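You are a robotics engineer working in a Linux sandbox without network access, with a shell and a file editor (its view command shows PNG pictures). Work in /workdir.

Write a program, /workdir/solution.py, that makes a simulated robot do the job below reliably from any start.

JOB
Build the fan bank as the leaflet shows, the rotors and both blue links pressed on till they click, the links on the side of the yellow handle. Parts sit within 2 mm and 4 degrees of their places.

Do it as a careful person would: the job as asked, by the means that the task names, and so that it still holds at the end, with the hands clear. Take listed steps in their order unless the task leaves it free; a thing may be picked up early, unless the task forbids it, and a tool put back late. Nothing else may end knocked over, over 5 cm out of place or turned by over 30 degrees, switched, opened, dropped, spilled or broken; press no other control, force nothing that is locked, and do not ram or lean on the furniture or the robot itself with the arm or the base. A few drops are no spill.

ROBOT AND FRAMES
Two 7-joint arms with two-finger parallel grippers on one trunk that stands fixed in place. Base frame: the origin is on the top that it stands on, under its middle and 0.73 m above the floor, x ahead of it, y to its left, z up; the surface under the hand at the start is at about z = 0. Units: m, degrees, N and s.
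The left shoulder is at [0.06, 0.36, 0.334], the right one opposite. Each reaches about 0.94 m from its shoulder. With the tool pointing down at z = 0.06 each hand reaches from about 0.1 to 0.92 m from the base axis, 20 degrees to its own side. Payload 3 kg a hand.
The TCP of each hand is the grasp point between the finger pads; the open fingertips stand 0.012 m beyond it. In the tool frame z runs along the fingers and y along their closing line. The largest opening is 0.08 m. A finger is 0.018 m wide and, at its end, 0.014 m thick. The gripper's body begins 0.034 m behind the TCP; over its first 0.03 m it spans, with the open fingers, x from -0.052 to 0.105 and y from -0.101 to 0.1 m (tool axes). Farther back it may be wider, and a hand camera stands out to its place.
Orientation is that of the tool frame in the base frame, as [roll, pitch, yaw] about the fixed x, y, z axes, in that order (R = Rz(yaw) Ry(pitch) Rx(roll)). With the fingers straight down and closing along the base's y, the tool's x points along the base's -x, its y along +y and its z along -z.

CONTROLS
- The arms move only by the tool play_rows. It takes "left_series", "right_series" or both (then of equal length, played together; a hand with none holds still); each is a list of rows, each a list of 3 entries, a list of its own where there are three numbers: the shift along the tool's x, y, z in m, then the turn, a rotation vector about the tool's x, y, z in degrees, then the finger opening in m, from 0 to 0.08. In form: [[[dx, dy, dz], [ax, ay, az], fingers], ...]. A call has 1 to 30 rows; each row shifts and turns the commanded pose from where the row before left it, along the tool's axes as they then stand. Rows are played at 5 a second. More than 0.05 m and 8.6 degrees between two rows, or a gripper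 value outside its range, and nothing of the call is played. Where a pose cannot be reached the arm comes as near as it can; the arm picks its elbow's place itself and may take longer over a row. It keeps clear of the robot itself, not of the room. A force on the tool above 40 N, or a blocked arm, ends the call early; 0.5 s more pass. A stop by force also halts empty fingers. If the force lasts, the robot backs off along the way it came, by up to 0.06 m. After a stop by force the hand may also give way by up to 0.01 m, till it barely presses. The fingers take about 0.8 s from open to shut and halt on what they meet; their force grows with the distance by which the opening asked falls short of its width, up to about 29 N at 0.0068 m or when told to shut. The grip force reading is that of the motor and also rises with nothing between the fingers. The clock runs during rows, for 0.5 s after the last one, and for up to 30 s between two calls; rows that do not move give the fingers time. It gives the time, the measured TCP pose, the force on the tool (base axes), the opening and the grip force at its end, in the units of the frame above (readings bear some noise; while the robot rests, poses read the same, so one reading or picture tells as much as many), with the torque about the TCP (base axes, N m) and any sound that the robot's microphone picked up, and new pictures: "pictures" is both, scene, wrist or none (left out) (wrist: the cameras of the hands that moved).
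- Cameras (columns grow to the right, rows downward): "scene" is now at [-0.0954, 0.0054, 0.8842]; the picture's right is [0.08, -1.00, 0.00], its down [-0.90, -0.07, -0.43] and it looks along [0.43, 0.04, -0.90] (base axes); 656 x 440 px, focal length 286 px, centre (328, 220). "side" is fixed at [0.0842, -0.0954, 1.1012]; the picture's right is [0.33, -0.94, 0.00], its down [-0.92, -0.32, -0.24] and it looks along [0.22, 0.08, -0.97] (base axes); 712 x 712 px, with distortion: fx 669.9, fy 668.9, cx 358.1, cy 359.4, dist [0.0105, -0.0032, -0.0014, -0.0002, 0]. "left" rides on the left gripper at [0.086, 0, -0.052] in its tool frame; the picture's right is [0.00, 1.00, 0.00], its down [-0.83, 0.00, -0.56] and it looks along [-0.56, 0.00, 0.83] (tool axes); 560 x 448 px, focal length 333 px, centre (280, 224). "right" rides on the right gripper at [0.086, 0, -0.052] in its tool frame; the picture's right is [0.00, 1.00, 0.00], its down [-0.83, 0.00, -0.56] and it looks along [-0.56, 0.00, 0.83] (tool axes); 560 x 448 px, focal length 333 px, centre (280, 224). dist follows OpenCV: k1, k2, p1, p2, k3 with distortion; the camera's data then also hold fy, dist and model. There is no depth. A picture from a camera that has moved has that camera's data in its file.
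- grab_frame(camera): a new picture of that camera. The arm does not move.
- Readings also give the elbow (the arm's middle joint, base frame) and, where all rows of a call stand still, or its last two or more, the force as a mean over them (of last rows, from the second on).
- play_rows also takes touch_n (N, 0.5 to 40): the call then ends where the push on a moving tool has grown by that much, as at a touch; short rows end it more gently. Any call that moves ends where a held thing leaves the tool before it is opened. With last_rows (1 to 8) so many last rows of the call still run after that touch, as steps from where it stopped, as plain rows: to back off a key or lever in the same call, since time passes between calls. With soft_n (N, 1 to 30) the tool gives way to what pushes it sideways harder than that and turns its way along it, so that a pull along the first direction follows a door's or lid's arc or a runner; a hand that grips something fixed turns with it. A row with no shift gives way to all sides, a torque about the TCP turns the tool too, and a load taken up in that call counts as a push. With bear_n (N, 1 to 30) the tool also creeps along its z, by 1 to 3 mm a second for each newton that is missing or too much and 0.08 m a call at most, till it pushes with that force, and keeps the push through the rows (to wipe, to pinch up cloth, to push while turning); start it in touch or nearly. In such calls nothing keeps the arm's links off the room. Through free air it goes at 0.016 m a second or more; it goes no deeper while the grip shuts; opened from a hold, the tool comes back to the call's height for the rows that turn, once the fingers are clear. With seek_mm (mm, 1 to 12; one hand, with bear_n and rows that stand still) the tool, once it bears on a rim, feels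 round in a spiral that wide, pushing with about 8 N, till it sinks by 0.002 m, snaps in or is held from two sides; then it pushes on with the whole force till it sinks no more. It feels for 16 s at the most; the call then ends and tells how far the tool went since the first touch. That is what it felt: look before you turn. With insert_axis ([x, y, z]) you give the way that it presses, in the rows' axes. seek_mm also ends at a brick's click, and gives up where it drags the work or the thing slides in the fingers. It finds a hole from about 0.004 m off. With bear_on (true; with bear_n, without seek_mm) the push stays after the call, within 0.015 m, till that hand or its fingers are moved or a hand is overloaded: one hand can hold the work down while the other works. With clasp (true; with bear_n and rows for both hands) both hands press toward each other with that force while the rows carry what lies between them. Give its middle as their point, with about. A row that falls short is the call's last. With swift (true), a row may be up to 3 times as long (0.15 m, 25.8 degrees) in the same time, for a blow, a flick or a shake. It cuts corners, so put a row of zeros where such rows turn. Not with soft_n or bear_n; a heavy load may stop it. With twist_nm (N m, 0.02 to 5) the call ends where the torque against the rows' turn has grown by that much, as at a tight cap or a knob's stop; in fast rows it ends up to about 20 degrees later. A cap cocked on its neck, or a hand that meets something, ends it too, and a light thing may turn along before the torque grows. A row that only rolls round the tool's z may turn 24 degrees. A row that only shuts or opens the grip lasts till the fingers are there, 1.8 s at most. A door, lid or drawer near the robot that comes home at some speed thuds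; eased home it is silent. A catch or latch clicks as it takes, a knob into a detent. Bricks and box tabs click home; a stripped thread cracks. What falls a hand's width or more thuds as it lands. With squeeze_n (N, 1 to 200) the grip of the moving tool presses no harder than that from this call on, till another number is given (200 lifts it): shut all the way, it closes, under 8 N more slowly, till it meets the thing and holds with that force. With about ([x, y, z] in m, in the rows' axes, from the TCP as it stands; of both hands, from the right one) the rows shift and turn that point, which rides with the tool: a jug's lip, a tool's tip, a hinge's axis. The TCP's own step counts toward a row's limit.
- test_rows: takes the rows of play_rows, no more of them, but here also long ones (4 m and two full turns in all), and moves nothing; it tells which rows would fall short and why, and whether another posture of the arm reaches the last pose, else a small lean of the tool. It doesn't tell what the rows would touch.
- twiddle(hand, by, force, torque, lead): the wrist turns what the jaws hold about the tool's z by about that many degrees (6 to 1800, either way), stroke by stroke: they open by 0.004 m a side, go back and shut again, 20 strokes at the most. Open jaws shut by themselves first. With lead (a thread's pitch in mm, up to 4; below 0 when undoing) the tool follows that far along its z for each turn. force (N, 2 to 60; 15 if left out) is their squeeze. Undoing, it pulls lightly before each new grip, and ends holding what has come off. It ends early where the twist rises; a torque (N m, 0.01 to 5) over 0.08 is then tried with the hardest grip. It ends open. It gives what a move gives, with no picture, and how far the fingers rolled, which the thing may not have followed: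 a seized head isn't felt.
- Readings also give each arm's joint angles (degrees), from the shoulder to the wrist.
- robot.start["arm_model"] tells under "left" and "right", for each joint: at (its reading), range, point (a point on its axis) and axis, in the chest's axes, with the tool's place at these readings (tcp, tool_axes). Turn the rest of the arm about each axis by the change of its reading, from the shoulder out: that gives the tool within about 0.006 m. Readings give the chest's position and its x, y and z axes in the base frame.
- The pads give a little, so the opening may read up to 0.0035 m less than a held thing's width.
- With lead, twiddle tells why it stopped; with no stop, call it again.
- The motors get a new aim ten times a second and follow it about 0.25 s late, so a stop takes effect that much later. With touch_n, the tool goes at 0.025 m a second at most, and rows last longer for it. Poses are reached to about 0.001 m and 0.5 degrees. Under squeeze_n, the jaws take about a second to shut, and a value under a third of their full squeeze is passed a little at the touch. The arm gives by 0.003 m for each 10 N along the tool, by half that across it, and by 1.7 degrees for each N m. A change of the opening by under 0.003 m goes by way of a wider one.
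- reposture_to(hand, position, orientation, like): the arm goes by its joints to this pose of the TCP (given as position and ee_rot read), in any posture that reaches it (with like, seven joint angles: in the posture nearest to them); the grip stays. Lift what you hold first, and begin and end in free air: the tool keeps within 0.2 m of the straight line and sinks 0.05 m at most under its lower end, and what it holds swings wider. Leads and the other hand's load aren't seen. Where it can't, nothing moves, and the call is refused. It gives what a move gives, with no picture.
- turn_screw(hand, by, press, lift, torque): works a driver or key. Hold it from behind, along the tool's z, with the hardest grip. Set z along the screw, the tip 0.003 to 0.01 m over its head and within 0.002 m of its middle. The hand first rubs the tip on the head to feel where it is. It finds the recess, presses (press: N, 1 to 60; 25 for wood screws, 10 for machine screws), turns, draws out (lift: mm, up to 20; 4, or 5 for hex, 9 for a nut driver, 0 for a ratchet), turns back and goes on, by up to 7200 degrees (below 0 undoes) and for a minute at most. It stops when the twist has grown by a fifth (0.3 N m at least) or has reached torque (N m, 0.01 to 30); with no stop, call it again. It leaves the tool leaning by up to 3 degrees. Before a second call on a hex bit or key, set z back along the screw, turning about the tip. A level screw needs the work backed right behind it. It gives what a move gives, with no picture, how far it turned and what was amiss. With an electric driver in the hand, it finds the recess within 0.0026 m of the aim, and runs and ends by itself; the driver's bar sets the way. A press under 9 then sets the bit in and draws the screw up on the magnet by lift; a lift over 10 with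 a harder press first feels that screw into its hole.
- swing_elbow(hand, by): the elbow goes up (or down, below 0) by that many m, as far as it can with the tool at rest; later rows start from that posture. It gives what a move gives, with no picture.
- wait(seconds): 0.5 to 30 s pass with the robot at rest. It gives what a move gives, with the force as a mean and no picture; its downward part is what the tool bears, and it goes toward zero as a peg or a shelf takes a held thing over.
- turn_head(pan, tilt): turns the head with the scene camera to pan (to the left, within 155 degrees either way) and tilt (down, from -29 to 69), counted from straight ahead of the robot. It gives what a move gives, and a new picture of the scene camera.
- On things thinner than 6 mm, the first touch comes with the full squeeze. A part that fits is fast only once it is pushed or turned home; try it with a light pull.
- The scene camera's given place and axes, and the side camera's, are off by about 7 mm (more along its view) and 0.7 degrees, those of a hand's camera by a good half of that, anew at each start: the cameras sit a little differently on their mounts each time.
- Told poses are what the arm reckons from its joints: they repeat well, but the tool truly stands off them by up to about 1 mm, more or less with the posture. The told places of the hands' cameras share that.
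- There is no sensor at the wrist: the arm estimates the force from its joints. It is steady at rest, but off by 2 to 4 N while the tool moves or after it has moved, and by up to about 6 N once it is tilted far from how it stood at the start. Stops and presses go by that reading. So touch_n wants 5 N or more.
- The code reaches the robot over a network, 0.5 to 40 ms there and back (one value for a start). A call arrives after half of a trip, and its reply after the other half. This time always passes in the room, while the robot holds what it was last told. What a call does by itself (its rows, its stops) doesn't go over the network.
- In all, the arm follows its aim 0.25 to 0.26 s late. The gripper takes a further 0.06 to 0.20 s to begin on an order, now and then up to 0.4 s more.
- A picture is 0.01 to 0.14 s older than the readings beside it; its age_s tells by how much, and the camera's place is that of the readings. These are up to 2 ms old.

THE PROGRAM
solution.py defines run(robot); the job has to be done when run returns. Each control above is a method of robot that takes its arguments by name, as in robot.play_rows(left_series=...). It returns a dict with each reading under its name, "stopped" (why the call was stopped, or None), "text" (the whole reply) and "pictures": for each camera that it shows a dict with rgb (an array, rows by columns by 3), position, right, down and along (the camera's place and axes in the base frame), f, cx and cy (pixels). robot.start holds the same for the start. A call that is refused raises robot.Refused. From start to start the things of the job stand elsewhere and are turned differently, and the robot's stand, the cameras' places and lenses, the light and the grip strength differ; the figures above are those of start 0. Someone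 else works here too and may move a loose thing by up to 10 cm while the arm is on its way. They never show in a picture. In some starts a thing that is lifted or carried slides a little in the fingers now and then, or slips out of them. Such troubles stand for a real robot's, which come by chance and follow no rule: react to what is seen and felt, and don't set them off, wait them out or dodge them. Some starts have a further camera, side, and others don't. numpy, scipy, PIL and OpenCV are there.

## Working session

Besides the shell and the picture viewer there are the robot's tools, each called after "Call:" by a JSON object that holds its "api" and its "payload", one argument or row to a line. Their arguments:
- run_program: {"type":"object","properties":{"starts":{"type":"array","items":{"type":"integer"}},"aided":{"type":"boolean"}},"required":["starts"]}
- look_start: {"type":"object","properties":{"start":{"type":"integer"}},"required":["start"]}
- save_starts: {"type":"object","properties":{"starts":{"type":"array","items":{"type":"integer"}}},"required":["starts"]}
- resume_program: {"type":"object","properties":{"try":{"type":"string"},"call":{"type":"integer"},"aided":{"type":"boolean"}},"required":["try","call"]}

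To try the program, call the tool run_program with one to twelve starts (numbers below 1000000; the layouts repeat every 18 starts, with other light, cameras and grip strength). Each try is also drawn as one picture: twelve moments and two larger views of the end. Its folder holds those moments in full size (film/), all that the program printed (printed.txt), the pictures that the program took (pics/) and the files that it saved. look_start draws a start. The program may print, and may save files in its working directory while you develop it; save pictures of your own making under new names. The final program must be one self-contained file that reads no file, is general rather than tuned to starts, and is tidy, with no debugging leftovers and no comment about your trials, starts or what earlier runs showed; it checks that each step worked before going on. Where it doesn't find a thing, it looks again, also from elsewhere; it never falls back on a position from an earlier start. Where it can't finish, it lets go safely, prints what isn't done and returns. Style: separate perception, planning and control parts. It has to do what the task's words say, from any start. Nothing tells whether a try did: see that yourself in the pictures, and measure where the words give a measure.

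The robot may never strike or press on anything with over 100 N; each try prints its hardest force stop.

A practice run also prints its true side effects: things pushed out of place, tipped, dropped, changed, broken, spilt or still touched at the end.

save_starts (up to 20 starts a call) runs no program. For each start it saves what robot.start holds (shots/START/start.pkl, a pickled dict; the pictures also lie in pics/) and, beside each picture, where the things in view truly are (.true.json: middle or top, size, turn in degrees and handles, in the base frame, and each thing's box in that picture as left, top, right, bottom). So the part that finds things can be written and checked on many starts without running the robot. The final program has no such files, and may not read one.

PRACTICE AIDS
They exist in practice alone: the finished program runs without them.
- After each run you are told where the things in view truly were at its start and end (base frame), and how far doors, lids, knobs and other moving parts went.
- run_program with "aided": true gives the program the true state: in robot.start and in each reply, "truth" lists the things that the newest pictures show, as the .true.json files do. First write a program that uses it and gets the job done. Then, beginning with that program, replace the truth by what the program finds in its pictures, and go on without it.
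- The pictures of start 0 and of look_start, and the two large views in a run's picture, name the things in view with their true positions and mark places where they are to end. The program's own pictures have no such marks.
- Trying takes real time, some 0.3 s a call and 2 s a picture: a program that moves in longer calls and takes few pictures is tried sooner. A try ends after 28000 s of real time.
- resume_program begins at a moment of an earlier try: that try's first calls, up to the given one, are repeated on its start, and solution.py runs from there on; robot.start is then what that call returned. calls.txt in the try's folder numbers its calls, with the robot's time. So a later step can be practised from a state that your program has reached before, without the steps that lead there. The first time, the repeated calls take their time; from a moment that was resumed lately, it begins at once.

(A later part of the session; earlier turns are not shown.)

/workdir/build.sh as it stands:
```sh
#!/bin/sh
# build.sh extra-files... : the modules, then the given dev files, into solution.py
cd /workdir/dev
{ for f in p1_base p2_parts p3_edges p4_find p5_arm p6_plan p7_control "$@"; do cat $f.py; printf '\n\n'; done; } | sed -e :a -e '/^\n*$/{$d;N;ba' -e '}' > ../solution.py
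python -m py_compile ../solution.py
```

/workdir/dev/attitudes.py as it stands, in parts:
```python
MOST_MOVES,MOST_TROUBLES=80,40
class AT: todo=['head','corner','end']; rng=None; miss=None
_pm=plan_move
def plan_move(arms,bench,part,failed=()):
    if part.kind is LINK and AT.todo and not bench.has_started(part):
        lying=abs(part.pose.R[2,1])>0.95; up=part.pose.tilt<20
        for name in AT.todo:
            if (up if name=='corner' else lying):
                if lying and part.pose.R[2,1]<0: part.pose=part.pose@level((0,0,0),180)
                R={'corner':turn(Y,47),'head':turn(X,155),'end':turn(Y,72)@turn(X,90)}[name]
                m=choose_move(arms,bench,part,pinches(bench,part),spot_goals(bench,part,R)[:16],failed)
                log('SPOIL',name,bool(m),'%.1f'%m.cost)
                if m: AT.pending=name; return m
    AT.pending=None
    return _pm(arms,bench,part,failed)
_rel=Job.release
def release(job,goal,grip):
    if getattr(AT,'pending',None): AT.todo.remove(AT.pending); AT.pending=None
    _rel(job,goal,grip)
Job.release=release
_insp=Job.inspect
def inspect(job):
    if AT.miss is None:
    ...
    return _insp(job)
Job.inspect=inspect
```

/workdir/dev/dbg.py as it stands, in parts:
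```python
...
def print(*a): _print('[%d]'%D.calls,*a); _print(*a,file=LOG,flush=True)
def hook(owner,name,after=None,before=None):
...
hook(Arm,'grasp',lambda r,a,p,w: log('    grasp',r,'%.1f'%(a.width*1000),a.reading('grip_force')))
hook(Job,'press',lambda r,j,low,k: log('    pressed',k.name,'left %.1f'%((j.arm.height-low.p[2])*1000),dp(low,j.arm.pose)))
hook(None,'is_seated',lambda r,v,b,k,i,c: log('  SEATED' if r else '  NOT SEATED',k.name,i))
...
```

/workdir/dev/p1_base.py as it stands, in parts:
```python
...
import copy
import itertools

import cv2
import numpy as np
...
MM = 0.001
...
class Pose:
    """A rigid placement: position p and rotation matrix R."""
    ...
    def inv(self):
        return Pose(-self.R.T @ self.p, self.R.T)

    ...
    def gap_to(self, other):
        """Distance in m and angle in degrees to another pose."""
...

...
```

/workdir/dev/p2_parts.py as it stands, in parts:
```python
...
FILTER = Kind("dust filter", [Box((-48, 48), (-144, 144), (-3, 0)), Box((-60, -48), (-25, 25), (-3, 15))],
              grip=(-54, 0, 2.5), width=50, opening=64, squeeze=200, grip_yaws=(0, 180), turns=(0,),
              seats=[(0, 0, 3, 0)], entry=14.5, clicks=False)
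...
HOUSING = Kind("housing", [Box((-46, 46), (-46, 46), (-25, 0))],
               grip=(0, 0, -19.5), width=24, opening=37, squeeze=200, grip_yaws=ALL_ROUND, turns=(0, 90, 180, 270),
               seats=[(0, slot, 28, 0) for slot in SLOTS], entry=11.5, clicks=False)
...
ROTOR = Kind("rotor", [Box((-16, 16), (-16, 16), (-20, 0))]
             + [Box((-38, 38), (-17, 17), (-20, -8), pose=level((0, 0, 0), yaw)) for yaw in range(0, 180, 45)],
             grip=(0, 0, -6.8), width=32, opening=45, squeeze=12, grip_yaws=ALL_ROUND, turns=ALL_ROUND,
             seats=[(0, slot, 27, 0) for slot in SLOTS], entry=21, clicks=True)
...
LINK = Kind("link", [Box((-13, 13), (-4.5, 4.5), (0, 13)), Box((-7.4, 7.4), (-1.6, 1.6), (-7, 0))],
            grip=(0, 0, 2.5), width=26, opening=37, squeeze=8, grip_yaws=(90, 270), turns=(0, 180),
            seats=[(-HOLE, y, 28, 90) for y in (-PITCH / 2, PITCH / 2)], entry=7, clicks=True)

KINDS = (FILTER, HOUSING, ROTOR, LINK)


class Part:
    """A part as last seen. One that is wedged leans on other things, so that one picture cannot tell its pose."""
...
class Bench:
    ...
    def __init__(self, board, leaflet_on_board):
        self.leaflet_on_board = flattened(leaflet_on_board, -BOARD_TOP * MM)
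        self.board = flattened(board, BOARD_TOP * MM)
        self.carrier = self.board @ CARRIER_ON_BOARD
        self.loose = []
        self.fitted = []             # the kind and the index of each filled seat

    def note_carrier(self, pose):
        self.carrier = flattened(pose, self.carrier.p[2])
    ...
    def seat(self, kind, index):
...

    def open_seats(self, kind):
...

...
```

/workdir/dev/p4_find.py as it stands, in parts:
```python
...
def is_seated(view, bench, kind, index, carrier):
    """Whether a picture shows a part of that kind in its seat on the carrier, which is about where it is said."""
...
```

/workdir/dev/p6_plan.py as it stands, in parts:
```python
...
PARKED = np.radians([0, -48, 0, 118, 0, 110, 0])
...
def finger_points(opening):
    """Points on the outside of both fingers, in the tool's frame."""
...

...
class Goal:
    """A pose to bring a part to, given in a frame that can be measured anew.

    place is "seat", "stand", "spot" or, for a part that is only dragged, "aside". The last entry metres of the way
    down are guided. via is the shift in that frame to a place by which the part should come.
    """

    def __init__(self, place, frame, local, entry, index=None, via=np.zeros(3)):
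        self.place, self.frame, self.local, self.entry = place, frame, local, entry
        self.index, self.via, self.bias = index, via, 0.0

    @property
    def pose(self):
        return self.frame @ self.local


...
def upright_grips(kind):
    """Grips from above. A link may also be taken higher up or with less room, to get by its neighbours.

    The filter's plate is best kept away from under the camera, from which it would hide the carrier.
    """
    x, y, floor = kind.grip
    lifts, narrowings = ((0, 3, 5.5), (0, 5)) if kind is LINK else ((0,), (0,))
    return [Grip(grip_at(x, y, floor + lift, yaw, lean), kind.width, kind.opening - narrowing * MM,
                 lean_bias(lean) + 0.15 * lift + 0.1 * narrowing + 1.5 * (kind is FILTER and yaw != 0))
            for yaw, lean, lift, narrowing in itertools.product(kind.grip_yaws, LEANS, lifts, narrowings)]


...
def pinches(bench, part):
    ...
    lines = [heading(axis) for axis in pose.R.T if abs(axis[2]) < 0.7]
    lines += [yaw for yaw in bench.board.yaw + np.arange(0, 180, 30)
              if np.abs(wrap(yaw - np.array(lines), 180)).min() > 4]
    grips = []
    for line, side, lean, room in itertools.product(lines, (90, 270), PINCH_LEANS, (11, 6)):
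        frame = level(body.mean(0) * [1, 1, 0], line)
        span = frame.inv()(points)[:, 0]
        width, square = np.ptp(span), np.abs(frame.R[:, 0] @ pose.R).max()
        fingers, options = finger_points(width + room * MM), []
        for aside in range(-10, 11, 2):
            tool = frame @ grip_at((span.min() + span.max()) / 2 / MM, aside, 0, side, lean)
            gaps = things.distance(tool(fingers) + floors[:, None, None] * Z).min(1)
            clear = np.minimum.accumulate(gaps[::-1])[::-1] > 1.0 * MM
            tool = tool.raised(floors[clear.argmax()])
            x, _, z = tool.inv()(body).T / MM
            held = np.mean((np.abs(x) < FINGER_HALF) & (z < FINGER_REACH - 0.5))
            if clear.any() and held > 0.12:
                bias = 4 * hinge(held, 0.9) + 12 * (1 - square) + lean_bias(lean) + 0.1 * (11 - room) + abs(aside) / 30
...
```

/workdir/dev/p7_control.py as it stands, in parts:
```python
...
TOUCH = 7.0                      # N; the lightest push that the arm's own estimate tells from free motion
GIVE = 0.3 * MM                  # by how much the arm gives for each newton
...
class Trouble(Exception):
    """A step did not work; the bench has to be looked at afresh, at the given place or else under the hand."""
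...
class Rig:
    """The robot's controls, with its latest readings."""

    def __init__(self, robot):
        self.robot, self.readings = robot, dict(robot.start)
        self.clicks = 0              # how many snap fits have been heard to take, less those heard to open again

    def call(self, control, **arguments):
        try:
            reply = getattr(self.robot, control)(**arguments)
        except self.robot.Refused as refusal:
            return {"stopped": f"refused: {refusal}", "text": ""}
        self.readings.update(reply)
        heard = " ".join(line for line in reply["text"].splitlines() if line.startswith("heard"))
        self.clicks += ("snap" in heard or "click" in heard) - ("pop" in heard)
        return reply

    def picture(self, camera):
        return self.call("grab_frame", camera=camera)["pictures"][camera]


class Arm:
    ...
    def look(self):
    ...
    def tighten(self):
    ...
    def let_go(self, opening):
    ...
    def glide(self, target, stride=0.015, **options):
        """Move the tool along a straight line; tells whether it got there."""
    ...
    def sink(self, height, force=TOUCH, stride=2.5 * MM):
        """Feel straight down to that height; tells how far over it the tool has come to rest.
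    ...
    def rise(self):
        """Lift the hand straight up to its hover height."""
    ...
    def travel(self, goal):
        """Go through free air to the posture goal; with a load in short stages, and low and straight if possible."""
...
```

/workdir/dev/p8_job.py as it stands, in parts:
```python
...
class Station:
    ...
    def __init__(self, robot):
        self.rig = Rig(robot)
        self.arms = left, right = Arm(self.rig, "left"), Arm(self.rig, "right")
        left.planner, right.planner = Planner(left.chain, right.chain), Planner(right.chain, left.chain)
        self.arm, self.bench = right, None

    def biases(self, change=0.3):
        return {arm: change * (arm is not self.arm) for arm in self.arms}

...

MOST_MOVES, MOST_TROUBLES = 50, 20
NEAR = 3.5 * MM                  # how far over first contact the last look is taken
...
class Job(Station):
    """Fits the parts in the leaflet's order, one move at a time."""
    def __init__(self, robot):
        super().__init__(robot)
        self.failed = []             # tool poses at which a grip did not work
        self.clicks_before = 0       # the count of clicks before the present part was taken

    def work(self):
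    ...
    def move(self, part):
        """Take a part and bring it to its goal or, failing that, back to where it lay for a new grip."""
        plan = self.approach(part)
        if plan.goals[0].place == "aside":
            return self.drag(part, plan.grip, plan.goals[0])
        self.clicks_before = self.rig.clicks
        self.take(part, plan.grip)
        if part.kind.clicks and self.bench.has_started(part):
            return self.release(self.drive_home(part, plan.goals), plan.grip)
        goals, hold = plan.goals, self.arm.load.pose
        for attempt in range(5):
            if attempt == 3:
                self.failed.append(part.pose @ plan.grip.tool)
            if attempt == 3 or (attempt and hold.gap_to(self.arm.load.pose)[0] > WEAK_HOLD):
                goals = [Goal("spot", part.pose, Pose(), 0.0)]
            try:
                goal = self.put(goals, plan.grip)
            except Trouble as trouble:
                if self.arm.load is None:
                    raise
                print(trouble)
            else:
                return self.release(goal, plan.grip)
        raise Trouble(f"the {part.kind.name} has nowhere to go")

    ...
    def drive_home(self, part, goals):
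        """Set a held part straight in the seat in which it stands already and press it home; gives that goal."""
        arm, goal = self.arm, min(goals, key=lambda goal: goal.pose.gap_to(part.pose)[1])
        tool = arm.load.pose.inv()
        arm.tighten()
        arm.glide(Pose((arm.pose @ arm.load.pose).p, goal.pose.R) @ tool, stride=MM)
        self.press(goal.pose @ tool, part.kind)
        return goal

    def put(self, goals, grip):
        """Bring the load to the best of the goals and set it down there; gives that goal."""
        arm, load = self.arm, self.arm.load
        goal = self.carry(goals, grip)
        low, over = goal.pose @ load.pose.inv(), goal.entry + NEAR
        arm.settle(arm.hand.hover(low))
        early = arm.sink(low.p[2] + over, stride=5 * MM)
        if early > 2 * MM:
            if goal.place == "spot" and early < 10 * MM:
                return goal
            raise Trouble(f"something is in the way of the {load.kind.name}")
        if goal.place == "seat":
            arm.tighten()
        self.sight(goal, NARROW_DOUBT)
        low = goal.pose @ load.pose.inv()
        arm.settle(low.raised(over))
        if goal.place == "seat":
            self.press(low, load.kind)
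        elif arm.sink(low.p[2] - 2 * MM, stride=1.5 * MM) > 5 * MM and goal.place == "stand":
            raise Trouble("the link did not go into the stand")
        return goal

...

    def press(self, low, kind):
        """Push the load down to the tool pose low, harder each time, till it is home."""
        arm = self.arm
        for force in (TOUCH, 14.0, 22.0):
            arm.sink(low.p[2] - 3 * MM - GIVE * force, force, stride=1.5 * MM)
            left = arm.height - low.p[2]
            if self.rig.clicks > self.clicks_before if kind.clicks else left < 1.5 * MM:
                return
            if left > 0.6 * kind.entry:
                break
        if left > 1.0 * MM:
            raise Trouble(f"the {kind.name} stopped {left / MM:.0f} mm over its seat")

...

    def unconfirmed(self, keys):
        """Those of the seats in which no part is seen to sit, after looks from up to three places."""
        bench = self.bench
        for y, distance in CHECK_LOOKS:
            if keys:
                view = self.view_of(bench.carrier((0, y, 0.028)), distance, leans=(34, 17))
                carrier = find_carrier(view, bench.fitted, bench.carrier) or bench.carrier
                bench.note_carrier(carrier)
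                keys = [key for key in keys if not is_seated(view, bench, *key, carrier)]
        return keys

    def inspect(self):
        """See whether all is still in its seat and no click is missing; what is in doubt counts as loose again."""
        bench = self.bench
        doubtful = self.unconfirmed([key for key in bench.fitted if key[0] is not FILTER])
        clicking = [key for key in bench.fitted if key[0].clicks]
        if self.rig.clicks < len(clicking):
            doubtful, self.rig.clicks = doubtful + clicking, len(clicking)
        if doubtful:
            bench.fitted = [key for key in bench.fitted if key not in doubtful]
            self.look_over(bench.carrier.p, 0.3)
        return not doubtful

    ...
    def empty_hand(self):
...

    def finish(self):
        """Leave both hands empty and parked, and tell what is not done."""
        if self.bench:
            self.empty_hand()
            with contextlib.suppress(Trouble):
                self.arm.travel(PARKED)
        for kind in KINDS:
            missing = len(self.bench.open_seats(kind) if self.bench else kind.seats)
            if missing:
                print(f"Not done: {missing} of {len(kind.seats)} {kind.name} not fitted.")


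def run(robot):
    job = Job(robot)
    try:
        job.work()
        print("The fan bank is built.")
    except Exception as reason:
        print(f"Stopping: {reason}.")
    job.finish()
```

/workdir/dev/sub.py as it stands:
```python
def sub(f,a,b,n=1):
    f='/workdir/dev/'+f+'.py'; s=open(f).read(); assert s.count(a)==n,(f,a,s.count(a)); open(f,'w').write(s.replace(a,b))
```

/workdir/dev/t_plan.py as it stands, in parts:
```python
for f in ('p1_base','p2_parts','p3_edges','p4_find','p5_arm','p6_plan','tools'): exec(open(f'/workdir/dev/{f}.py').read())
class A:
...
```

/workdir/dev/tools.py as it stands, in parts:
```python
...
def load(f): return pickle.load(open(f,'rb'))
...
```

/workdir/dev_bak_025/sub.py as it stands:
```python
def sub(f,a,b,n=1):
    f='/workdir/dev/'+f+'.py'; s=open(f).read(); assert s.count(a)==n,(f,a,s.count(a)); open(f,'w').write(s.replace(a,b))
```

```bash
cd /workdir && python - <<'E'
exec(open('dev/sub.py').read())
sub('p1_base','import itertools\n','import itertools\nimport re\n')
sub('p7_control','''    """The robot's controls, with its latest readings."""

    def __init__(self, robot):
        self.robot, self.readings = robot, dict(robot.start)
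        self.clicks = 0              # how many snap fits have been heard to take, less those heard to open again
''','''    """The robot's controls, with its latest readings. Each word for a sound that it picks up is passed to hear."""

    def __init__(self, robot, hear):
        self.robot, self.readings, self.hear = robot, dict(robot.start), hear
''')
sub('p7_control','''        heard = " ".join(line for line in reply["text"].splitlines() if line.startswith("heard"))
        self.clicks += ("snap" in heard or "click" in heard) - ("pop" in heard)
''','''        for line in re.findall(r"^heard:(.*)", reply["text"], re.MULTILINE):
            for word in re.findall(r"\\w+", line):
                self.hear(word)
''')
sub('p2_parts','''        self.fitted = []             # the kind and the index of each filled seat
''','''        self.fitted = []             # the kind and the index of each filled seat
        self.clicked = set()         # the same of each seat whose snap fit is closed
''')
sub('p2_parts','''    @property
    def leaflet(self):
''','''    def note_snap_fit(self, point, closed):
        """Take note that a snap fit has closed or opened: of those that could, the nearest to that point."""
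        keys = [(kind, index) for kind in KINDS for index in range(len(kind.seats))
                if kind.clicks and (closed or (kind, index) in self.clicked)]
        nearest = set(sorted(keys, key=lambda key: np.linalg.norm(self.seat(*key).p - point))[:1])
        self.clicked = self.clicked | nearest if closed else self.clicked - nearest

    def lacks_click(self, key):
        return key[0].clicks and key not in self.clicked

    @property
    def leaflet(self):
''')
sub('p2_parts','grip=(0, 0, 2.5), width=26','grip=(0, 0, 3.5), width=26')
sub('p6_plan','((0, 3, 5.5), (0, 5))','((0, 2, 4.5), (0, 5))')
sub('p6_plan','''        fingers, options = finger_points(width + room * MM), []
''','''        fingers, options = np.vstack([finger_points(width + gap * MM) for gap in (room, 2)]), []
''')
sub('p8_job','''        self.rig = Rig(robot)
''','''        self.rig = Rig(robot, self.hear)
''')
sub('p8_job','''    def biases(self, change=0.3):
''','''    def hear(self, sound):
        if self.bench and sound in ("snap", "click", "pop"):
            self.bench.note_snap_fit(self.arm.pose.p, closed=sound != "pop")

    def biases(self, change=0.3):
''')
sub('p8_job','MOST_MOVES, MOST_TROUBLES = 50, 20','MOST_MOVES, MOST_TROUBLES, MOST_SILENCES = 50, 20, 4')
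sub('p8_job','''        self.clicks_before = 0       # the count of clicks before the present part was taken
''','''        self.silences = []           # the seat of each press that was not answered by a click
''')
sub('p8_job','''        self.clicks_before = self.rig.clicks
''','')
sub('p8_job','''        arm, goal = self.arm, min(goals, key=lambda goal: goal.pose.gap_to(part.pose)[1])
        tool = arm.load.pose.inv()
        arm.tighten()
        arm.glide(Pose((arm.pose @ arm.load.pose).p, goal.pose.R) @ tool, stride=MM)
        self.press(goal.pose @ tool, part.kind)
''','''        arm, goal = self.arm, min(goals, key=lambda goal: goal.pose.gap_to(part.pose)[1])
        arm.tighten()
        arm.glide(Pose((arm.pose @ arm.load.pose).p, goal.pose.R) @ arm.load.pose.inv(), stride=MM)
        self.press(goal)
''')
sub('p8_job','self.press(low, load.kind)','self.press(goal)')
s=open('dev/p8_job.py').read()
a=s.index('    def press(self, low, kind):'); b=s.index('    def unconfirmed(')
s=s[:a]+'''    def press(self, goal):
        """Push the load down into its seat, harder each time, till it is home or clicks.

        A part that is all but down and stays silent is left so for a new grip: the fingertips may have landed first.
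        """
        arm, kind = self.arm, self.arm.load.kind
        home = (goal.pose @ arm.load.pose.inv()).p[2]
        for force in (TOUCH, 14.0, 22.0):
            arm.sink(home - 3 * MM - GIVE * force, force, stride=1.5 * MM)
            left = arm.height - home
            if (kind, goal.index) in self.bench.clicked if kind.clicks else left < 1.5 * MM:
                return
            if left > 0.6 * kind.entry:
                break
        if left > 3 * MM or not kind.clicks:
            raise Trouble(f"the {kind.name} stopped {left / MM:.0f} mm over its seat")

    def release(self, goal, grip):
        """Let the load go, rise and see whether it stays at its goal."""
        arm, bench = self.arm, self.bench
        part = Part(arm.load.kind, arm.pose @ arm.load.pose)
        key = part.kind, goal.index
        arm.let_go(grip.opening)
        arm.rise()
        bench.loose.append(part)
        if goal.place != "seat":
            return
        if self.wants_pressing(key):
            self.silences.append(key)
            raise Trouble(f"the {part.kind.name} has not clicked", part.pose.p)
        if not is_seated(arm.look(), bench, *key, goal.frame) and self.unconfirmed([key]):
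            raise Trouble(f"the {part.kind.name} does not sit right", part.pose.p)
        bench.fitted.append(key)
        bench.loose = [other for other in bench.loose if other is not part and bench.open_seats(other.kind)]

    def wants_pressing(self, key):
        """Whether the part in that seat has yet to click, and a new grip is still worth trying."""
        return self.bench.lacks_click(key) and self.silences.count(key) < MOST_SILENCES

'''+s[b:]
open('dev/p8_job.py','w').write(s)
sub('p8_job','''        clicking = [key for key in bench.fitted if key[0].clicks]
        if self.rig.clicks < len(clicking):
            doubtful, self.rig.clicks = doubtful + clicking, len(clicking)
''','''        doubtful += filter(self.wants_pressing, bench.fitted)
''')
s=open('dev/p8_job.py').read()
a=s.index('    def finish(self):')
s=s[:a]+'''    def finish(self):
        """Leave both hands empty and parked."""
        if self.bench:
            self.empty_hand()
            with contextlib.suppress(Trouble):
                self.arm.travel(PARKED)

    def shortfalls(self):
        """What is not done, in words."""
        bench = self.bench
        if not bench:
            return ["nothing is fitted"]
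        return ([f"{kind.name} {index + 1} is not fitted" for kind in KINDS for index in bench.open_seats(kind)]
                + [f"{kind.name} {index + 1} has not clicked" for kind, index in filter(bench.lacks_click, bench.fitted)])


def run(robot):
    job = Job(robot)
    try:
        job.work()
    except Exception as reason:
        print(f"Stopping: {reason}.")
    job.finish()
    shortfalls = job.shortfalls()
    print(f"Not done: {', '.join(shortfalls)}." if shortfalls else "The fan bank is built.")
'''
open('dev/p8_job.py','w').write(s)
sub('dbg',"""hook(Job,'press',lambda r,j,low,k: log('    pressed',k.name,'left %.1f'%((j.arm.height-low.p[2])*1000),dp(low,j.arm.pose)))""",
"""def _pr(r,j,goal):
    low=goal.pose@j.arm.load.pose.inv(); log('    pressed',j.arm.load.kind.name,'left %.1f'%((j.arm.height-low.p[2])*1000),dp(low,j.arm.pose),sorted((k.name[0],i) for k,i in j.bench.clicked))
hook(Job,'press',_pr)""")
E
grep -n "press\|clicks" dev/skew.py dev/stress2.py dev/stress.py dev/attitudes.py dev/d_rest.py; cat dev/stress.py dev/d_rest.py dev/skew.py; awk 'length>120{print FILENAME": "FNR}' dev/p*.py
```

```text
dev/attitudes.py:24:        AT.miss=int(abs(job.bench.carrier.p[:2].sum())*1e9)%2; job.rig.clicks-=AT.miss; log('MISS',AT.miss,job.rig.clicks)
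MOST_MOVES,MOST_TROUBLES=200,80
class S: left=dict(DROPS); rng=None; streak=0
def _target(job,kind,goals):
    r,b=S.rng,job.bench; here=job.arm.pose(job.arm.load.pose.p)
    if kind is LINK:
        zone=r.choice(['gap','gap','ribs','rail','bank','bank','rim','edge'])
        xy={'gap':(r.uniform(142,170),r.uniform(-260,-120)),'ribs':(r.uniform(92,118),r.uniform(-262,-178)),
            'rail':(r.uniform(30,120),r.uniform(-95,-75)),'bank':(r.uniform(-105,-15),r.uniform(-140,60)),
            'rim':(r.choice([r.uniform(-128,-105),r.uniform(-15,5)]),r.uniform(-160,60)),
            'edge':[(r.uniform(142,160),r.uniform(-400,-270)),(r.uniform(-160,-142),r.uniform(-350,-100)),(r.uniform(-100,140),r.uniform(-420,-402))][r.integers(3)]}[zone]
        return zone,b.board(np.array([*xy,0])*MM)
    t=1-r.random()**1.7
    return 'path %.2f'%t,here+t*(goals[0].pose.p-here)+r.normal(size=3)*0.004
_carry=Job.carry
def carry(job,goals,grip):
    arm=job.arm; kind=arm.load.kind; S.streak=0
    S.rng=S.rng or np.random.default_rng(int(abs(job.bench.carrier.p[:2].sum())*1e9))
    done=len(kind.seats)-len(job.bench.open_seats(kind))
    if S.left[kind]>DROPS[kind]*(len(kind.seats)-1-done)/len(kind.seats) and goals[0].place!='spot' and (kind is not LINK or goals[0].place=='seat' or S.rng.random()<0.7):
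        arm.rise()
        for k in range(60):
            if k%12==0: zone,p=_target(job,kind,goals)
            yaw=S.rng.uniform(-1,1)*(15+15*(k%12))
            if kind is not LINK and k%12<3 and zone[5:]>'0.5':
                yaw=min((wrap((g.pose@arm.load.pose.inv()).yaw-arm.pose.yaw) for g in goals),key=abs)*float(zone[5:])
            tool=Pose(arm.pose.p,turn(Z,yaw)@arm.pose.R); tool=tool.shifted((p-tool(arm.load.pose.p))*[1,1,0])
            c,q=arm.planner.perch(arm.hand.hover(tool),arm.hand,arm.joints)
            if c<6: break
        if q is not None:
            arm.travel(q); S.left[kind]-=1
            log('DROP',kind.name,zone,ps(job.bench.board.inv()@arm.pose@arm.load.pose))
            arm.let_go(arm.width+0.008)
            raise Trouble('dropped on purpose')
    return _carry(job,goals,grip)
Job.carry=carry
_recover=Job.recover
def recover(job,place):
    S.streak+=1
    if S.streak>6: raise Unfinished('stuck')
    _recover(job,place)
    log('   TRUTH',[(t['name'].split()[-1],(np.array(t['centre'])*1000).round().astype(int).tolist(),t.get('tilt')) for t in job.rig.readings.get('truth') or [] if t['name'].split()[-1]==next((k for k in KINDS if job.bench.open_seats(k)),LINK).name.split()[-1]])
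Job.recover=recover
_next=Job.next_part
def next_part(job,kind):
    if kind is LINK and not DROPS[LINK]: raise Unfinished('enough')
    return _next(job,kind)
Job.next_part=next_part
SEARCH_POINTS=SEARCH_POINTS[:10]
DROPS={FILTER:2,HOUSING:5,ROTOR:5,LINK:0}
class K: left=1
_sight=Job.sight
def sight(job,goal,doubt):
    r=_sight(job,goal,doubt)
    if doubt is NARROW_DOUBT and goal.place=='seat' and job.arm.load.kind is LINK and K.left:
        K.left-=1; a=5.5 if int(abs(job.bench.carrier.p[:2].sum())*1e9)%2 else -5.5
        goal.local=goal.local@level((0,0,0),a); log('SKEW',a)
    return r
Job.sight=sight
S.left=7
dev/p8_job.py: 437
```

```bash
cd /workdir && python - <<'E'
exec(open('dev/sub.py').read())
sub('p2_parts','KINDS = (FILTER, HOUSING, ROTOR, LINK)\n','KINDS = (FILTER, HOUSING, ROTOR, LINK)\nSEAT_KEYS = [(kind, index) for kind in KINDS for index in range(len(kind.seats))]\n')
sub('p2_parts','''        keys = [(kind, index) for kind in KINDS for index in range(len(kind.seats))
                if kind.clicks and (closed or (kind, index) in self.clicked)]
''','''        keys = [key for key in SEAT_KEYS if key[0].clicks] if closed else self.clicked
''')
sub('p2_parts','# the kind and the index of each filled seat','# the key of each filled seat: its kind and its index')
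sub('p2_parts','# the same of each seat whose snap fit is closed','# the key of each seat whose snap fit is closed')
s=open('dev/p8_job.py').read()
a=s.index('    def shortfalls(self):'); b=s.index('def run(robot)')
s=s[:a]+'''    def shortfalls(self):
        """What is not done, in words."""
        for kind, index in SEAT_KEYS:
            if not self.bench or (kind, index) not in self.bench.fitted:
                yield f"{kind.name} {index + 1} is not fitted"
            elif self.bench.lacks_click((kind, index)):
                yield f"{kind.name} {index + 1} has not clicked"


'''+s[b:]
open('dev/p8_job.py','w').write(s)
sub('p8_job','''    shortfalls = job.shortfalls()
    print(f"Not done: {', '.join(shortfalls)}." if''','''    shortfalls = ", ".join(job.shortfalls())
    print(f"Not done: {shortfalls}." if''')
E
cat > dev/silent.py <<'E'
class SI: short={ROTOR:1,LINK:1}; pops=2
_press=Job.press
def press(job,goal):
    arm=job.arm; kind=arm.load.kind; home=(goal.pose@arm.load.pose.inv()).p[2]
    if SI.short.get(kind):
        SI.short[kind]-=1; arm.sink(home+(2.5 if kind is LINK else 4)*MM,stride=1.5*MM); log('SHORT',kind.name); return
    _press(job,goal)
    if kind is LINK and SI.pops:
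        SI.pops-=1; log('OVERPRESS')
        for f in (14,22):
            arm.sink(home-10*MM,f,stride=1.5*MM)
            if job.bench.lacks_click((kind,goal.index)): break
Job.press=press
E
./build.sh p8_job dbg silent; awk 'length>120{print FILENAME": "FNR}' dev/p*.py; (timeout 500 python dev/t_wedge.py "range(0,18,2)" > /tmp/w0.txt 2>&1 &  timeout 500 python dev/t_wedge.py "range(1,18,2)" > /tmp/w1.txt 2>&1; wait); sort -n /tmp/w0.txt /tmp/w1.txt | cut -c1-200
```

```text
0 501 [-77.  70.  28.] t110 body z 28..51 left spot cost 5.3 bias 4.4 lean 18 close along [ 0.2 -0.3 -0.9] w 23.9 gap 1.7 tip 42.1 held 0.14 27s False
1 502 [ 165. -184.   -8.] t49 body z -1..22 left spot cost 5.0 bias 3.9 lean -17 close along [ 0.8  0.1 -0.6] w 29.7 gap 2.3 tip 8.3 held 0.45 7s False
2 503 [-160.  -35.   -7.] t45 body z -0..24 left spot cost 4.8 bias 3.3 lean -12 close along [0.9 0.  0.5] w 29.1 gap 2.0 tip 12.2 held 0.35 18s False
3 503 [-34. -13.  24.] t101 body z 27..46 left aside cost 0.8 bias 0.2 lean -11 close along [-0.9  0.4 -0.1] w 0.0 gap 1.9 tip 45.2 held 0.00 24s [ 0. 10.  0.]
4 504 [ 2. 34.  7.] t3 body z 21..35 right seat cost 2.9 bias 1.3 lean 23 close along [-1.  0. -0.] w 26.0 gap 0.8 tip 28.7 held 0.26 2s False
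5 505 [-51. -69.  28.] t92 body z 28..54 right spot cost 6.8 bias 2.8 lean 0 close along [ 0. -0. -1.] w 20.9 gap 1.2 tip 48.2 held 0.15 33s False
6 505 [ 222. -219.   -6.] t91 body z 1..15 NONE 52 12s
7 506 [ 102. -231.   12.] t98 body z 14..35 left spot cost 1.9 bias 1.4 lean -12 close along [0.1 0.2 1. ] w 22.7 gap 2.9 tip 21.2 held 0.50 8s False
8 507 [111. -82.  12.] t92 body z 14..37 left spot cost 2.2 bias 0.9 lean 0 close along [ 0.  0. -1.] w 20.6 gap 1.4 tip 24.4 held 0.50 5s False
9 507 [-82. -32.  30.] t156 body z 27..50 right aside cost 0.4 bias 0.0 lean 0 close along [ 0.9  0.5 -0.2] w 0.0 gap 1.3 tip 48.3 held 0.00 26s [-6. 14.  0.]
10 508 [-99.  92.  29.] t157 body z 26..48 left aside cost 0.7 bias 0.2 lean 12 close along [ 0.9  0.1 -0.3] w 0.0 gap 2.1 tip 47.3 held 0.00 18s [ 9. -4.  0.]
11 510 [10.  6. 18.] t131 body z 14..42 left aside cost 0.5 bias 0.0 lean 0 close along [-0.4 -0.8  0.5] w 0.0 gap 6.7 tip 40.7 held 0.01 36s [15.  0.  0.]
12 510 [ -77. -122.   25.] t66 body z 29..53 left spot cost 8.0 bias 7.1 lean -17 close along [-0.7 -0.   0.7] w 28.5 gap 1.6 tip 43.1 held 0.15 16s False
13 511 [ 157. -155.   -8.] t27 body z 4..20 right seat cost 4.0 bias 1.9 lean 0 close along [-1.  0. -0.] w 26.0 gap 0.6 tip 14.5 held 0.23 1s False
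14 511 [-68. -57.  30.] t156 body z 27..49 right aside cost 0.4 bias 0.0 lean 0 close along [-0.8 -0.5  0.2] w 0.0 gap 1.0 tip 48.0 held 0.00 32s [ 7. -7.  0.]
15 500 [112. -60.   5.] t90 body z 14..23 right aside cost 0.6 bias 0.2 lean 12 close along [-0.5  0.  -0.8] w 0.0 gap 1.9 tip 23.0 held 0.00 12s [-37.  15.   0.]
16 506 [-208.   37.   -9.] t89 body z 0..9 NONE 512 17s
17 509 [ 336. -268.   -9.] t90 body z 0..9 NONE 512 19s
```

Call:
{"api": "run_program", "payload": {
  "starts": [614,615,616],
  "aided": true
}}

```text
start 614: the program ran to its end; ended at 706 s after 593 calls; force stops 0; side effects: none; picture: runs/026_start614/film.png
truly, at the start (base frame, m): dust filter middle [0.396, -0.065, 0.032], turned -90.0 degrees; fan housing middle [0.162, 0.172, 0.027], turned 130.0 degrees; fan housing middle [0.28, 0.366, 0.023], turned 43.0 degrees; fan housing middle [0.387, 0.178, 0.027], turned 95.0 degrees; pink rotor middle [0.23, -0.29, 0.024], turned -90.0 degrees; pink rotor middle [0.23, -0.41, 0.024], turned -90.0 degrees; pink rotor middle [0.355, -0.4, 0.024], turned -90.0 degrees; blue link middle [0.207, -0.502, 0.01], turned 93.0 degrees; blue link middle [0.364, -0.242, 0.019], turned 50.0 degrees; fan leaflet middle [0.58, -0.065, 0.133], turned -90.0 degrees; teal work board middle [0.31, -0.065, 0.012], turned -90.0 degrees
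truly, at the end (base frame, m): dust filter middle [0.244, -0.065, 0.028], turned -90.0 degrees; fan housing middle [0.25, -0.159, 0.035], turned -180.0 degrees; fan housing middle [0.249, 0.029, 0.035], turned 90.0 degrees; fan housing middle [0.25, -0.065, 0.035], turned 90.0 degrees; pink rotor middle [0.251, -0.159, 0.036], turned -60.0 degrees; pink rotor middle [0.25, -0.065, 0.036], turned 153.0 degrees; pink rotor middle [0.25, 0.029, 0.036], turned -30.0 degrees; blue link middle [0.209, -0.018, 0.05], turned 91.0 degrees; blue link middle [0.209, -0.112, 0.05], turned 90.0 degrees
[76] the dust filter slipped out of the fingers
[274] the rotor has not clicked
[315] the rotor slipped out of the fingers
[494] the link has not clicked
[593] The fan bank is built.

start 615: the program ran to its end; ended at 836 s after 721 calls; force stops 0; side effects: none; picture: runs/026_start615/film.png
truly, at the start (base frame, m): dust filter middle [0.449, -0.039, 0.032], turned 88.0 degrees; fan housing middle [0.285, 0.213, 0.027], turned -90.0 degrees; fan housing middle [0.314, 0.43, 0.02], turned -90.0 degrees; fan housing middle [0.476, 0.279, 0.027], turned -164.0 degrees; pink rotor middle [0.28, -0.24, 0.024], turned -90.0 degrees; pink rotor middle [0.28, -0.36, 0.024], turned -90.0 degrees; pink rotor middle [0.405, -0.35, 0.024], turned -90.0 degrees; blue link middle [0.504, -0.264, 0.019], turned -65.0 degrees; blue link middle [0.492, -0.307, 0.019], turned 94.0 degrees; fan leaflet middle [0.63, -0.015, 0.133], turned -90.0 degrees; teal work board middle [0.36, -0.015, 0.012], turned -90.0 degrees; fan carrier middle [0.296, -0.015, 0.024], turned -90.0 degrees
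truly, at the end (base frame, m): dust filter middle [0.294, -0.015, 0.028], turned -90.0 degrees; fan housing middle [0.299, -0.109, 0.035], turned -90.0 degrees; fan housing middle [0.299, 0.08, 0.035], turned 180.0 degrees; fan housing middle [0.299, -0.014, 0.035], turned -180.0 degrees; pink rotor middle [0.299, -0.109, 0.036], turned -60.0 degrees; pink rotor middle [0.299, -0.014, 0.036], turned -30.0 degrees; pink rotor middle [0.299, 0.08, 0.036], turned -90.0 degrees; blue link middle [0.258, 0.033, 0.05], turned -90.0 degrees; blue link middle [0.258, -0.061, 0.05], turned 89.0 degrees
[251] the rotor has not clicked
[368] the link slipped out of the fingers
[480] the link has not clicked
[578] the link slipped out of the fingers
[721] The fan bank is built.

start 616: the program ran to its end; ended at 625 s after 544 calls; force stops 0; side effects: none; picture: runs/026_start616/film.png
truly, at the start (base frame, m): dust filter middle [0.446, -0.115, 0.032], turned -90.0 degrees; fan housing middle [0.248, 0.121, 0.027], turned -166.0 degrees; fan housing middle [0.253, 0.244, 0.027], turned 175.0 degrees; fan housing middle [0.451, 0.161, 0.027], turned -11.0 degrees; pink rotor middle [0.28, -0.34, 0.024], turned -90.0 degrees; pink rotor middle [0.28, -0.46, 0.024], turned -90.0 degrees; pink rotor middle [0.405, -0.45, 0.024], turned -90.0 degrees; blue link middle [0.5, -0.299, 0.019], turned -117.0 degrees; blue link middle [0.36, -0.337, 0.019], turned 11.0 degrees; fan leaflet middle [0.63, -0.115, 0.133], turned -90.0 degrees; teal work board middle [0.36, -0.115, 0.012], turned -90.0 degrees; fan carrier middle [0.296, -0.115, 0.024], turned -90.0 degrees
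truly, at the end (base frame, m): dust filter middle [0.294, -0.115, 0.028], turned -90.0 degrees; fan housing middle [0.3, -0.209, 0.035], turned -180.0 degrees; fan housing middle [0.299, -0.022, 0.035], turned -180.0 degrees; fan housing middle [0.299, -0.115, 0.035], turned -90.0 degrees; pink rotor middle [0.3, -0.209, 0.036], turned -60.0 degrees; pink rotor middle [0.299, -0.115, 0.036], turned -30.0 degrees; pink rotor middle [0.299, -0.021, 0.036], turned -30.0 degrees; blue link middle [0.258, -0.068, 0.05], turned 90.0 degrees; blue link middle [0.258, -0.162, 0.05], turned 90.0 degrees
[232] the rotor has not clicked
[419] the link has not clicked
[544] The fan bank is built.
```

```bash
cd /workdir; for s in 614 615 616; do echo == $s; grep -n "heard\|pressed\|SHORT\|OVERPRESS\|clicked\|REAL" runs/026_start$s/log.txt | cut -c1-190; done
```

```text
== 614
28:[111 151s]     pressed dust filter left -0.1 d[ 0.1 -0.1 -0.1] [ 0.1  0.3 -0.4] []
45:[150 198s]     pressed housing left -0.4 d[ 0.4  0.4 -0.4] [ 0.2 -0.5  0.3] []
62:[183 236s]     pressed housing left -0.2 d[ 0.2  0.1 -0.2] [-0.1  0.   0. ] []
83:[234 294s]     pressed housing left -0.2 d[-0.3  0.2 -0.2] [ 0.1  0.  -0. ] []
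100:[272 339s] SHORT rotor
101:the rotor has not clicked
109:[293 361s]    ! play_rows heard: snap
111:[294 362s]     pressed rotor left -1.0 d[ 0.  -0.2 -1. ] [-0.1  0.1  0. ] [('r', 0)]
137:[364 449s]    ! play_rows heard: snap
139:[365 450s]     pressed rotor left -0.0 d[-0.5  0.3 -0. ] [-0.1 -0.   0.1] [('r', 0), ('r', 1)]
155:[402 489s]    ! play_rows heard: snap
157:[403 490s]     pressed rotor left 0.1 d[-0.5  0.5  0.1] [ 0.3 -0.2 -0. ] [('r', 0), ('r', 1), ('r', 2)]
189:[492 588s] SHORT link
190:the link has not clicked
199:[513 611s]    ! play_rows heard: snap
201:[514 612s]     pressed link left -0.8 d[ 0.5  0.1 -0.8] [0.  0.1 0.1] [('l', 0), ('r', 0), ('r', 1), ('r', 2)]
202:[514 612s] OVERPRESS
222:[578 685s]    ! play_rows heard: snap
224:[579 686s]     pressed link left -1.4 d[ 0.   0.3 -1.4] [-0.  -0.4  0.3] [('l', 0), ('l', 1), ('r', 0), ('r', 1), ('r', 2)]
225:[579 686s] OVERPRESS
256:[593 706s] REAL 858s cpu 109s
== 615
19:[97 121s]     pressed dust filter left 0.1 d[ 0.2 -0.6  0.1] [-0.2 -0.  -0.2] []
36:[138 166s]     pressed housing left -0.8 d[ 0.1  0.5 -0.8] [-0.2 -0.   0. ] []
53:[174 205s]     pressed housing left -0.5 d[-0.1  0.3 -0.5] [0.1 0.  0.2] []
70:[215 251s]     pressed housing left -0.2 d[ 0.1 -0.5 -0.2] [ 0.   0.2 -0.3] []
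87:[249 286s] SHORT rotor
88:the rotor has not clicked
96:[265 303s]    ! play_rows heard: snap
98:[266 305s]     pressed rotor left -0.2 d[ 1.  -0.2 -0.2] [-0.  -0.1  0. ] [('r', 0)]
114:[301 345s]    ! play_rows heard: snap
116:[302 346s]     pressed rotor left 0.3 d[ 0.2 -1.3  0.3] [ 0.1 -0.4  0.3] [('r', 0), ('r', 1)]
132:[339 387s]    ! play_rows heard: snap
134:[340 388s]     pressed rotor left -0.2 d[ 0.2 -0.1 -0.2] [-0.2 -0.   0.1] [('r', 0), ('r', 1), ('r', 2)]
189:[478 544s] SHORT link
190:the link has not clicked
199:[502 568s]    ! play_rows heard: snap
201:[503 569s]     pressed link left -1.1 d[ 0.7  0.7 -1.1] [ 0.   0.1 -0.3] [('l', 0), ('r', 0), ('r', 1), ('r', 2)]
202:[503 569s] OVERPRESS
271:[708 816s]    ! play_rows heard: snap
273:[709 818s]     pressed link left -0.1 d[-0.1  0.2 -0.1] [ 0.1 -0.3 -0. ] [('l', 0), ('l', 1), ('r', 0), ('r', 1), ('r', 2)]
274:[709 818s] OVERPRESS
305:[721 836s] REAL 995s cpu 124s
== 616
19:[91 118s]     pressed dust filter left -0.4 d[ 0.2 -0.3 -0.4] [-0.2 -0.   0.1] []
36:[124 155s]     pressed housing left -0.2 d[-0.2  0.4 -0.2] [-0.1 -0.  -0.2] []
53:[155 188s]     pressed housing left -0.2 d[ 0.1 -0.1 -0.2] [0.  0.2 0.1] []
70:[192 235s]     pressed housing left -0.7 d[ 0.2  0.8 -0.7] [ 0.1  0.1 -0. ] []
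87:[230 278s] SHORT rotor
88:the rotor has not clicked
96:[248 298s]    ! play_rows heard: snap
98:[249 299s]     pressed rotor left -0.2 d[-0.5 -0.7 -0.2] [-0.1  0.   0. ] [('r', 0)]
114:[290 347s]    ! play_rows heard: snap
116:[291 348s]     pressed rotor left 0.0 d[-0.1  1.   0. ] [ 0.2 -0.3 -0.1] [('r', 0), ('r', 1)]
132:[327 386s]    ! play_rows heard: snap
134:[328 388s]     pressed rotor left -0.3 d[ 0.1 -0.3 -0.3] [-0.1  0.   0.3] [('r', 0), ('r', 1), ('r', 2)]
166:[417 484s] SHORT link
167:the link has not clicked
176:[441 509s]    ! play_rows heard: snap
178:[442 510s]     pressed link left -0.7 d[ 0.9 -0.4 -0.7] [0.  0.1 0.1] [('l', 0), ('r', 0), ('r', 1), ('r', 2)]
179:[442 510s] OVERPRESS
212:[532 607s]    ! play_rows heard: snap
214:[533 608s]     pressed link left 0.6 d[-0.4  0.3  0.6] [-0.1 -0.2  0.2] [('l', 0), ('l', 1), ('r', 0), ('r', 1), ('r', 2)]
215:[533 608s] OVERPRESS
246:[544 625s] REAL 764s cpu 72s
```

```bash
cd /workdir; cp -r dev dev_bak_026; ./build.sh p8_job && cp solution.py solution_026.py; ./build.sh p8_job dbg d_rest stress
```

```text
(no output)
```

Call:
{"api": "run_program", "payload": {
  "starts": [617,618,619,620],
  "aided": true
}}

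```text
start 617: the program ran to its end; ended at 272 s after 211 calls; force stops 0; side effects: none; picture: runs/027_start617/film.png
truly, at the start (base frame, m): dust filter middle [0.446, -0.115, 0.032], turned -90.0 degrees; fan housing middle [0.319, 0.104, 0.027], turned 12.0 degrees; fan housing middle [0.213, 0.259, 0.027], turned 116.0 degrees; fan housing middle [0.378, 0.228, 0.027], turned -103.0 degrees; pink rotor middle [0.28, -0.34, 0.024], turned -90.0 degrees; pink rotor middle [0.28, -0.46, 0.024], turned -90.0 degrees; pink rotor middle [0.405, -0.45, 0.024], turned -90.0 degrees; blue link middle [0.413, -0.293, 0.019], turned -144.0 degrees; blue link middle [0.505, -0.425, 0.019], turned -147.0 degrees; fan leaflet middle [0.63, -0.115, 0.133], turned -90.0 degrees; teal work board middle [0.36, -0.115, 0.012], turned -90.0 degrees; fan carrier middle [0.296, -0.115, 0.024], turned -90.0 degrees
truly, at the end (base frame, m): dust filter middle [0.306, -0.109, 0.037], turned -89.0 degrees; fan housing middle [0.319, 0.104, 0.027], turned 12.0 degrees; fan housing middle [0.213, 0.259, 0.027], turned 116.0 degrees; fan housing middle [0.378, 0.228, 0.027], turned -103.0 degrees; pink rotor middle [0.28, -0.34, 0.024], turned -90.0 degrees; pink rotor middle [0.28, -0.46, 0.024], turned -90.0 degrees; pink rotor middle [0.405, -0.45, 0.024], turned -90.0 degrees; blue link middle [0.413, -0.293, 0.019], turned -144.0 degrees; blue link middle [0.505, -0.425, 0.019], turned -147.0 degrees
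[79] dropped on purpose
[100] dropped on purpose
[118] the fingers did not get hold of the dust filter
[135] the fingers did not get hold of the dust filter
[152] the fingers did not get hold of the dust filter
[171] the fingers did not get hold of the dust filter
[190] the fingers did not get hold of the dust filter
[207] the fingers did not get hold of the dust filter
[207] Stopping: stuck.
[211] Not done: dust filter 1 is not fitted, housing 1 is not fitted, housing 2 is not fitted, housing 3 is not fitted, rotor 1 is not fitted, rotor 2 is not fitted, rotor 3 is not fitted, link 1 is not fitted, link 2 is not fitted.

start 618: the program ran to its end; ended at 754 s after 614 calls; force stops 0; side effects: none; picture: runs/027_start618/film.png
truly, at the start (base frame, m): dust filter middle [0.446, -0.115, 0.032], turned -90.0 degrees; fan housing middle [0.187, 0.109, 0.022], turned 8.0 degrees; fan housing middle [0.197, 0.241, 0.024], turned -100.0 degrees; fan housing middle [0.335, 0.127, 0.027], turned 89.0 degrees; pink rotor middle [0.28, -0.34, 0.024], turned -90.0 degrees; pink rotor middle [0.28, -0.46, 0.024], turned -90.0 degrees; pink rotor middle [0.405, -0.45, 0.024], turned -90.0 degrees; blue link middle [0.214, -0.168, 0.019], turned 74.0 degrees; blue link middle [0.345, -0.538, 0.005], turned 0.0 degrees; fan leaflet middle [0.626, -0.104, 0.133], turned -89.0 degrees; teal work board middle [0.36, -0.115, 0.012], turned -90.0 degrees; fan carrier middle [0.296, -0.115, 0.024], turned -90.0 degrees
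truly, at the end (base frame, m): dust filter middle [0.295, -0.114, 0.028], turned -90.0 degrees; fan housing middle [0.301, -0.209, 0.035], turned 0.0 degrees; fan housing middle [0.3, -0.021, 0.035], turned -180.0 degrees; fan housing middle [0.3, -0.115, 0.035], turned 90.0 degrees; pink rotor middle [0.3, -0.021, 0.036], turned -129.0 degrees; pink rotor middle [0.301, -0.209, 0.036], turned -79.0 degrees; pink rotor middle [0.3, -0.115, 0.036], turned -30.0 degrees; blue link middle [0.214, -0.168, 0.019], turned 74.0 degrees; blue link middle [0.345, -0.538, 0.005], turned 0.0 degrees
[80] dropped on purpose
[102] dropped on purpose
[159] dropped on purpose
[183] dropped on purpose
[240] dropped on purpose
[261] dropped on purpose
[309] dropped on purpose
[372] dropped on purpose
[402] dropped on purpose
[424] the rotor slipped out of the fingers
[464] the rotor is not where it was seen
[497] dropped on purpose
[521] dropped on purpose
[570] dropped on purpose
[611] Stopping: enough.
[614] Not done: link 1 is not fitted, link 2 is not fitted.

start 619: the program ran to its end; ended at 779 s after 691 calls; force stops 0; side effects: none; picture: runs/027_start619/film.png
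truly, at the start (base frame, m): dust filter middle [0.446, 0.035, 0.032], turned -90.0 degrees; fan housing middle [0.285, 0.263, 0.027], turned -90.0 degrees; fan housing middle [0.306, 0.469, 0.022], turned 85.0 degrees; fan housing middle [0.471, 0.334, 0.027], turned -167.0 degrees; pink rotor middle [0.28, -0.19, 0.024], turned -90.0 degrees; pink rotor middle [0.28, -0.31, 0.024], turned -90.0 degrees; pink rotor middle [0.405, -0.3, 0.024], turned -90.0 degrees; blue link middle [0.411, -0.155, 0.019], turned -117.0 degrees; blue link middle [0.477, -0.278, 0.019], turned 150.0 degrees; fan leaflet middle [0.63, 0.035, 0.133], turned -90.0 degrees; teal work board middle [0.36, 0.035, 0.012], turned -90.0 degrees; fan carrier middle [0.296, 0.035, 0.024], turned -90.0 degrees
truly, at the end (base frame, m): dust filter middle [0.294, 0.034, 0.028], turned -90.0 degrees; fan housing middle [0.3, -0.058, 0.035], turned -90.0 degrees; fan housing middle [0.3, 0.129, 0.035], turned 90.0 degrees; fan housing middle [0.3, 0.035, 0.035], turned -180.0 degrees; pink rotor middle [0.3, -0.058, 0.036], turned -54.0 degrees; pink rotor middle [0.3, 0.035, 0.036], turned -90.0 degrees; pink rotor middle [0.3, 0.129, 0.036], turned -48.0 degrees; blue link middle [0.414, -0.155, 0.019], turned -121.0 degrees; blue link middle [0.477, -0.278, 0.019], turned 150.0 degrees
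[84] dropped on purpose
[106] dropped on purpose
[161] the housing slipped out of the fingers
[184] dropped on purpose
[203] dropped on purpose
[260] dropped on purpose
[283] dropped on purpose
[301] the housing slipped out of the fingers
[376] dropped on purpose
[431] dropped on purpose
[452] the rotor slipped out of the fingers
[477] dropped on purpose
[486] the rotor is not where it was seen
[493] the rotor is not where it was seen
[514] the rotor slipped out of the fingers
[575] dropped on purpose
[594] dropped on purpose
[647] dropped on purpose
[688] Stopping: enough.
[691] Not done: link 1 is not fitted, link 2 is not fitted.

start 620: the program ran to its end; ended at 817 s after 722 calls; force stops 0; side effects: none; picture: runs/027_start620/film.png
truly, at the start (base frame, m): dust filter middle [0.451, 0.073, 0.032], turned 84.0 degrees; fan housing middle [0.285, 0.263, 0.027], turned -90.0 degrees; fan housing middle [0.308, 0.388, 0.027], turned -176.0 degrees; fan housing middle [0.501, 0.331, 0.027], turned -10.0 degrees; pink rotor middle [0.28, -0.19, 0.024], turned -90.0 degrees; pink rotor middle [0.28, -0.31, 0.024], turned -90.0 degrees; pink rotor middle [0.405, -0.3, 0.024], turned -90.0 degrees; blue link middle [0.184, -0.163, 0.005], turned 54.0 degrees; blue link middle [0.512, -0.316, 0.019], turned -115.0 degrees; fan leaflet middle [0.631, 0.026, 0.133], turned -90.0 degrees; teal work board middle [0.36, 0.035, 0.012], turned -90.0 degrees; fan carrier middle [0.296, 0.035, 0.024], turned -90.0 degrees
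truly, at the end (base frame, m): dust filter middle [0.294, 0.035, 0.028], turned -90.0 degrees; fan housing middle [0.299, -0.059, 0.035], turned -90.0 degrees; fan housing middle [0.3, 0.13, 0.035], turned -180.0 degrees; fan housing middle [0.3, 0.035, 0.035], turned 0.0 degrees; pink rotor middle [0.3, 0.13, 0.036], turned -59.0 degrees; pink rotor middle [0.3, -0.059, 0.036], turned -63.0 degrees; pink rotor middle [0.301, 0.035, 0.036], turned -120.0 degrees; blue link middle [0.184, -0.163, 0.005], turned 54.0 degrees; blue link middle [0.512, -0.316, 0.019], turned -115.0 degrees
[86] dropped on purpose
[107] dropped on purpose
[116] the dust filter has moved
[175] dropped on purpose
[192] dropped on purpose
[251] dropped on purpose
[273] dropped on purpose
[335] dropped on purpose
[392] dropped on purpose
[399] the rotor is not where it was seen
[420] dropped on purpose
[461] the rotor is not where it was seen
[485] dropped on purpose
[507] dropped on purpose
[528] the rotor slipped out of the fingers
[580] the rotor is not where it was seen
[631] the rotor is not where it was seen
[660] dropped on purpose
[693] the rotor slipped out of the fingers
[719] Stopping: enough.
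[722] Not done: link 1 is not fitted, link 2 is not fitted.
```

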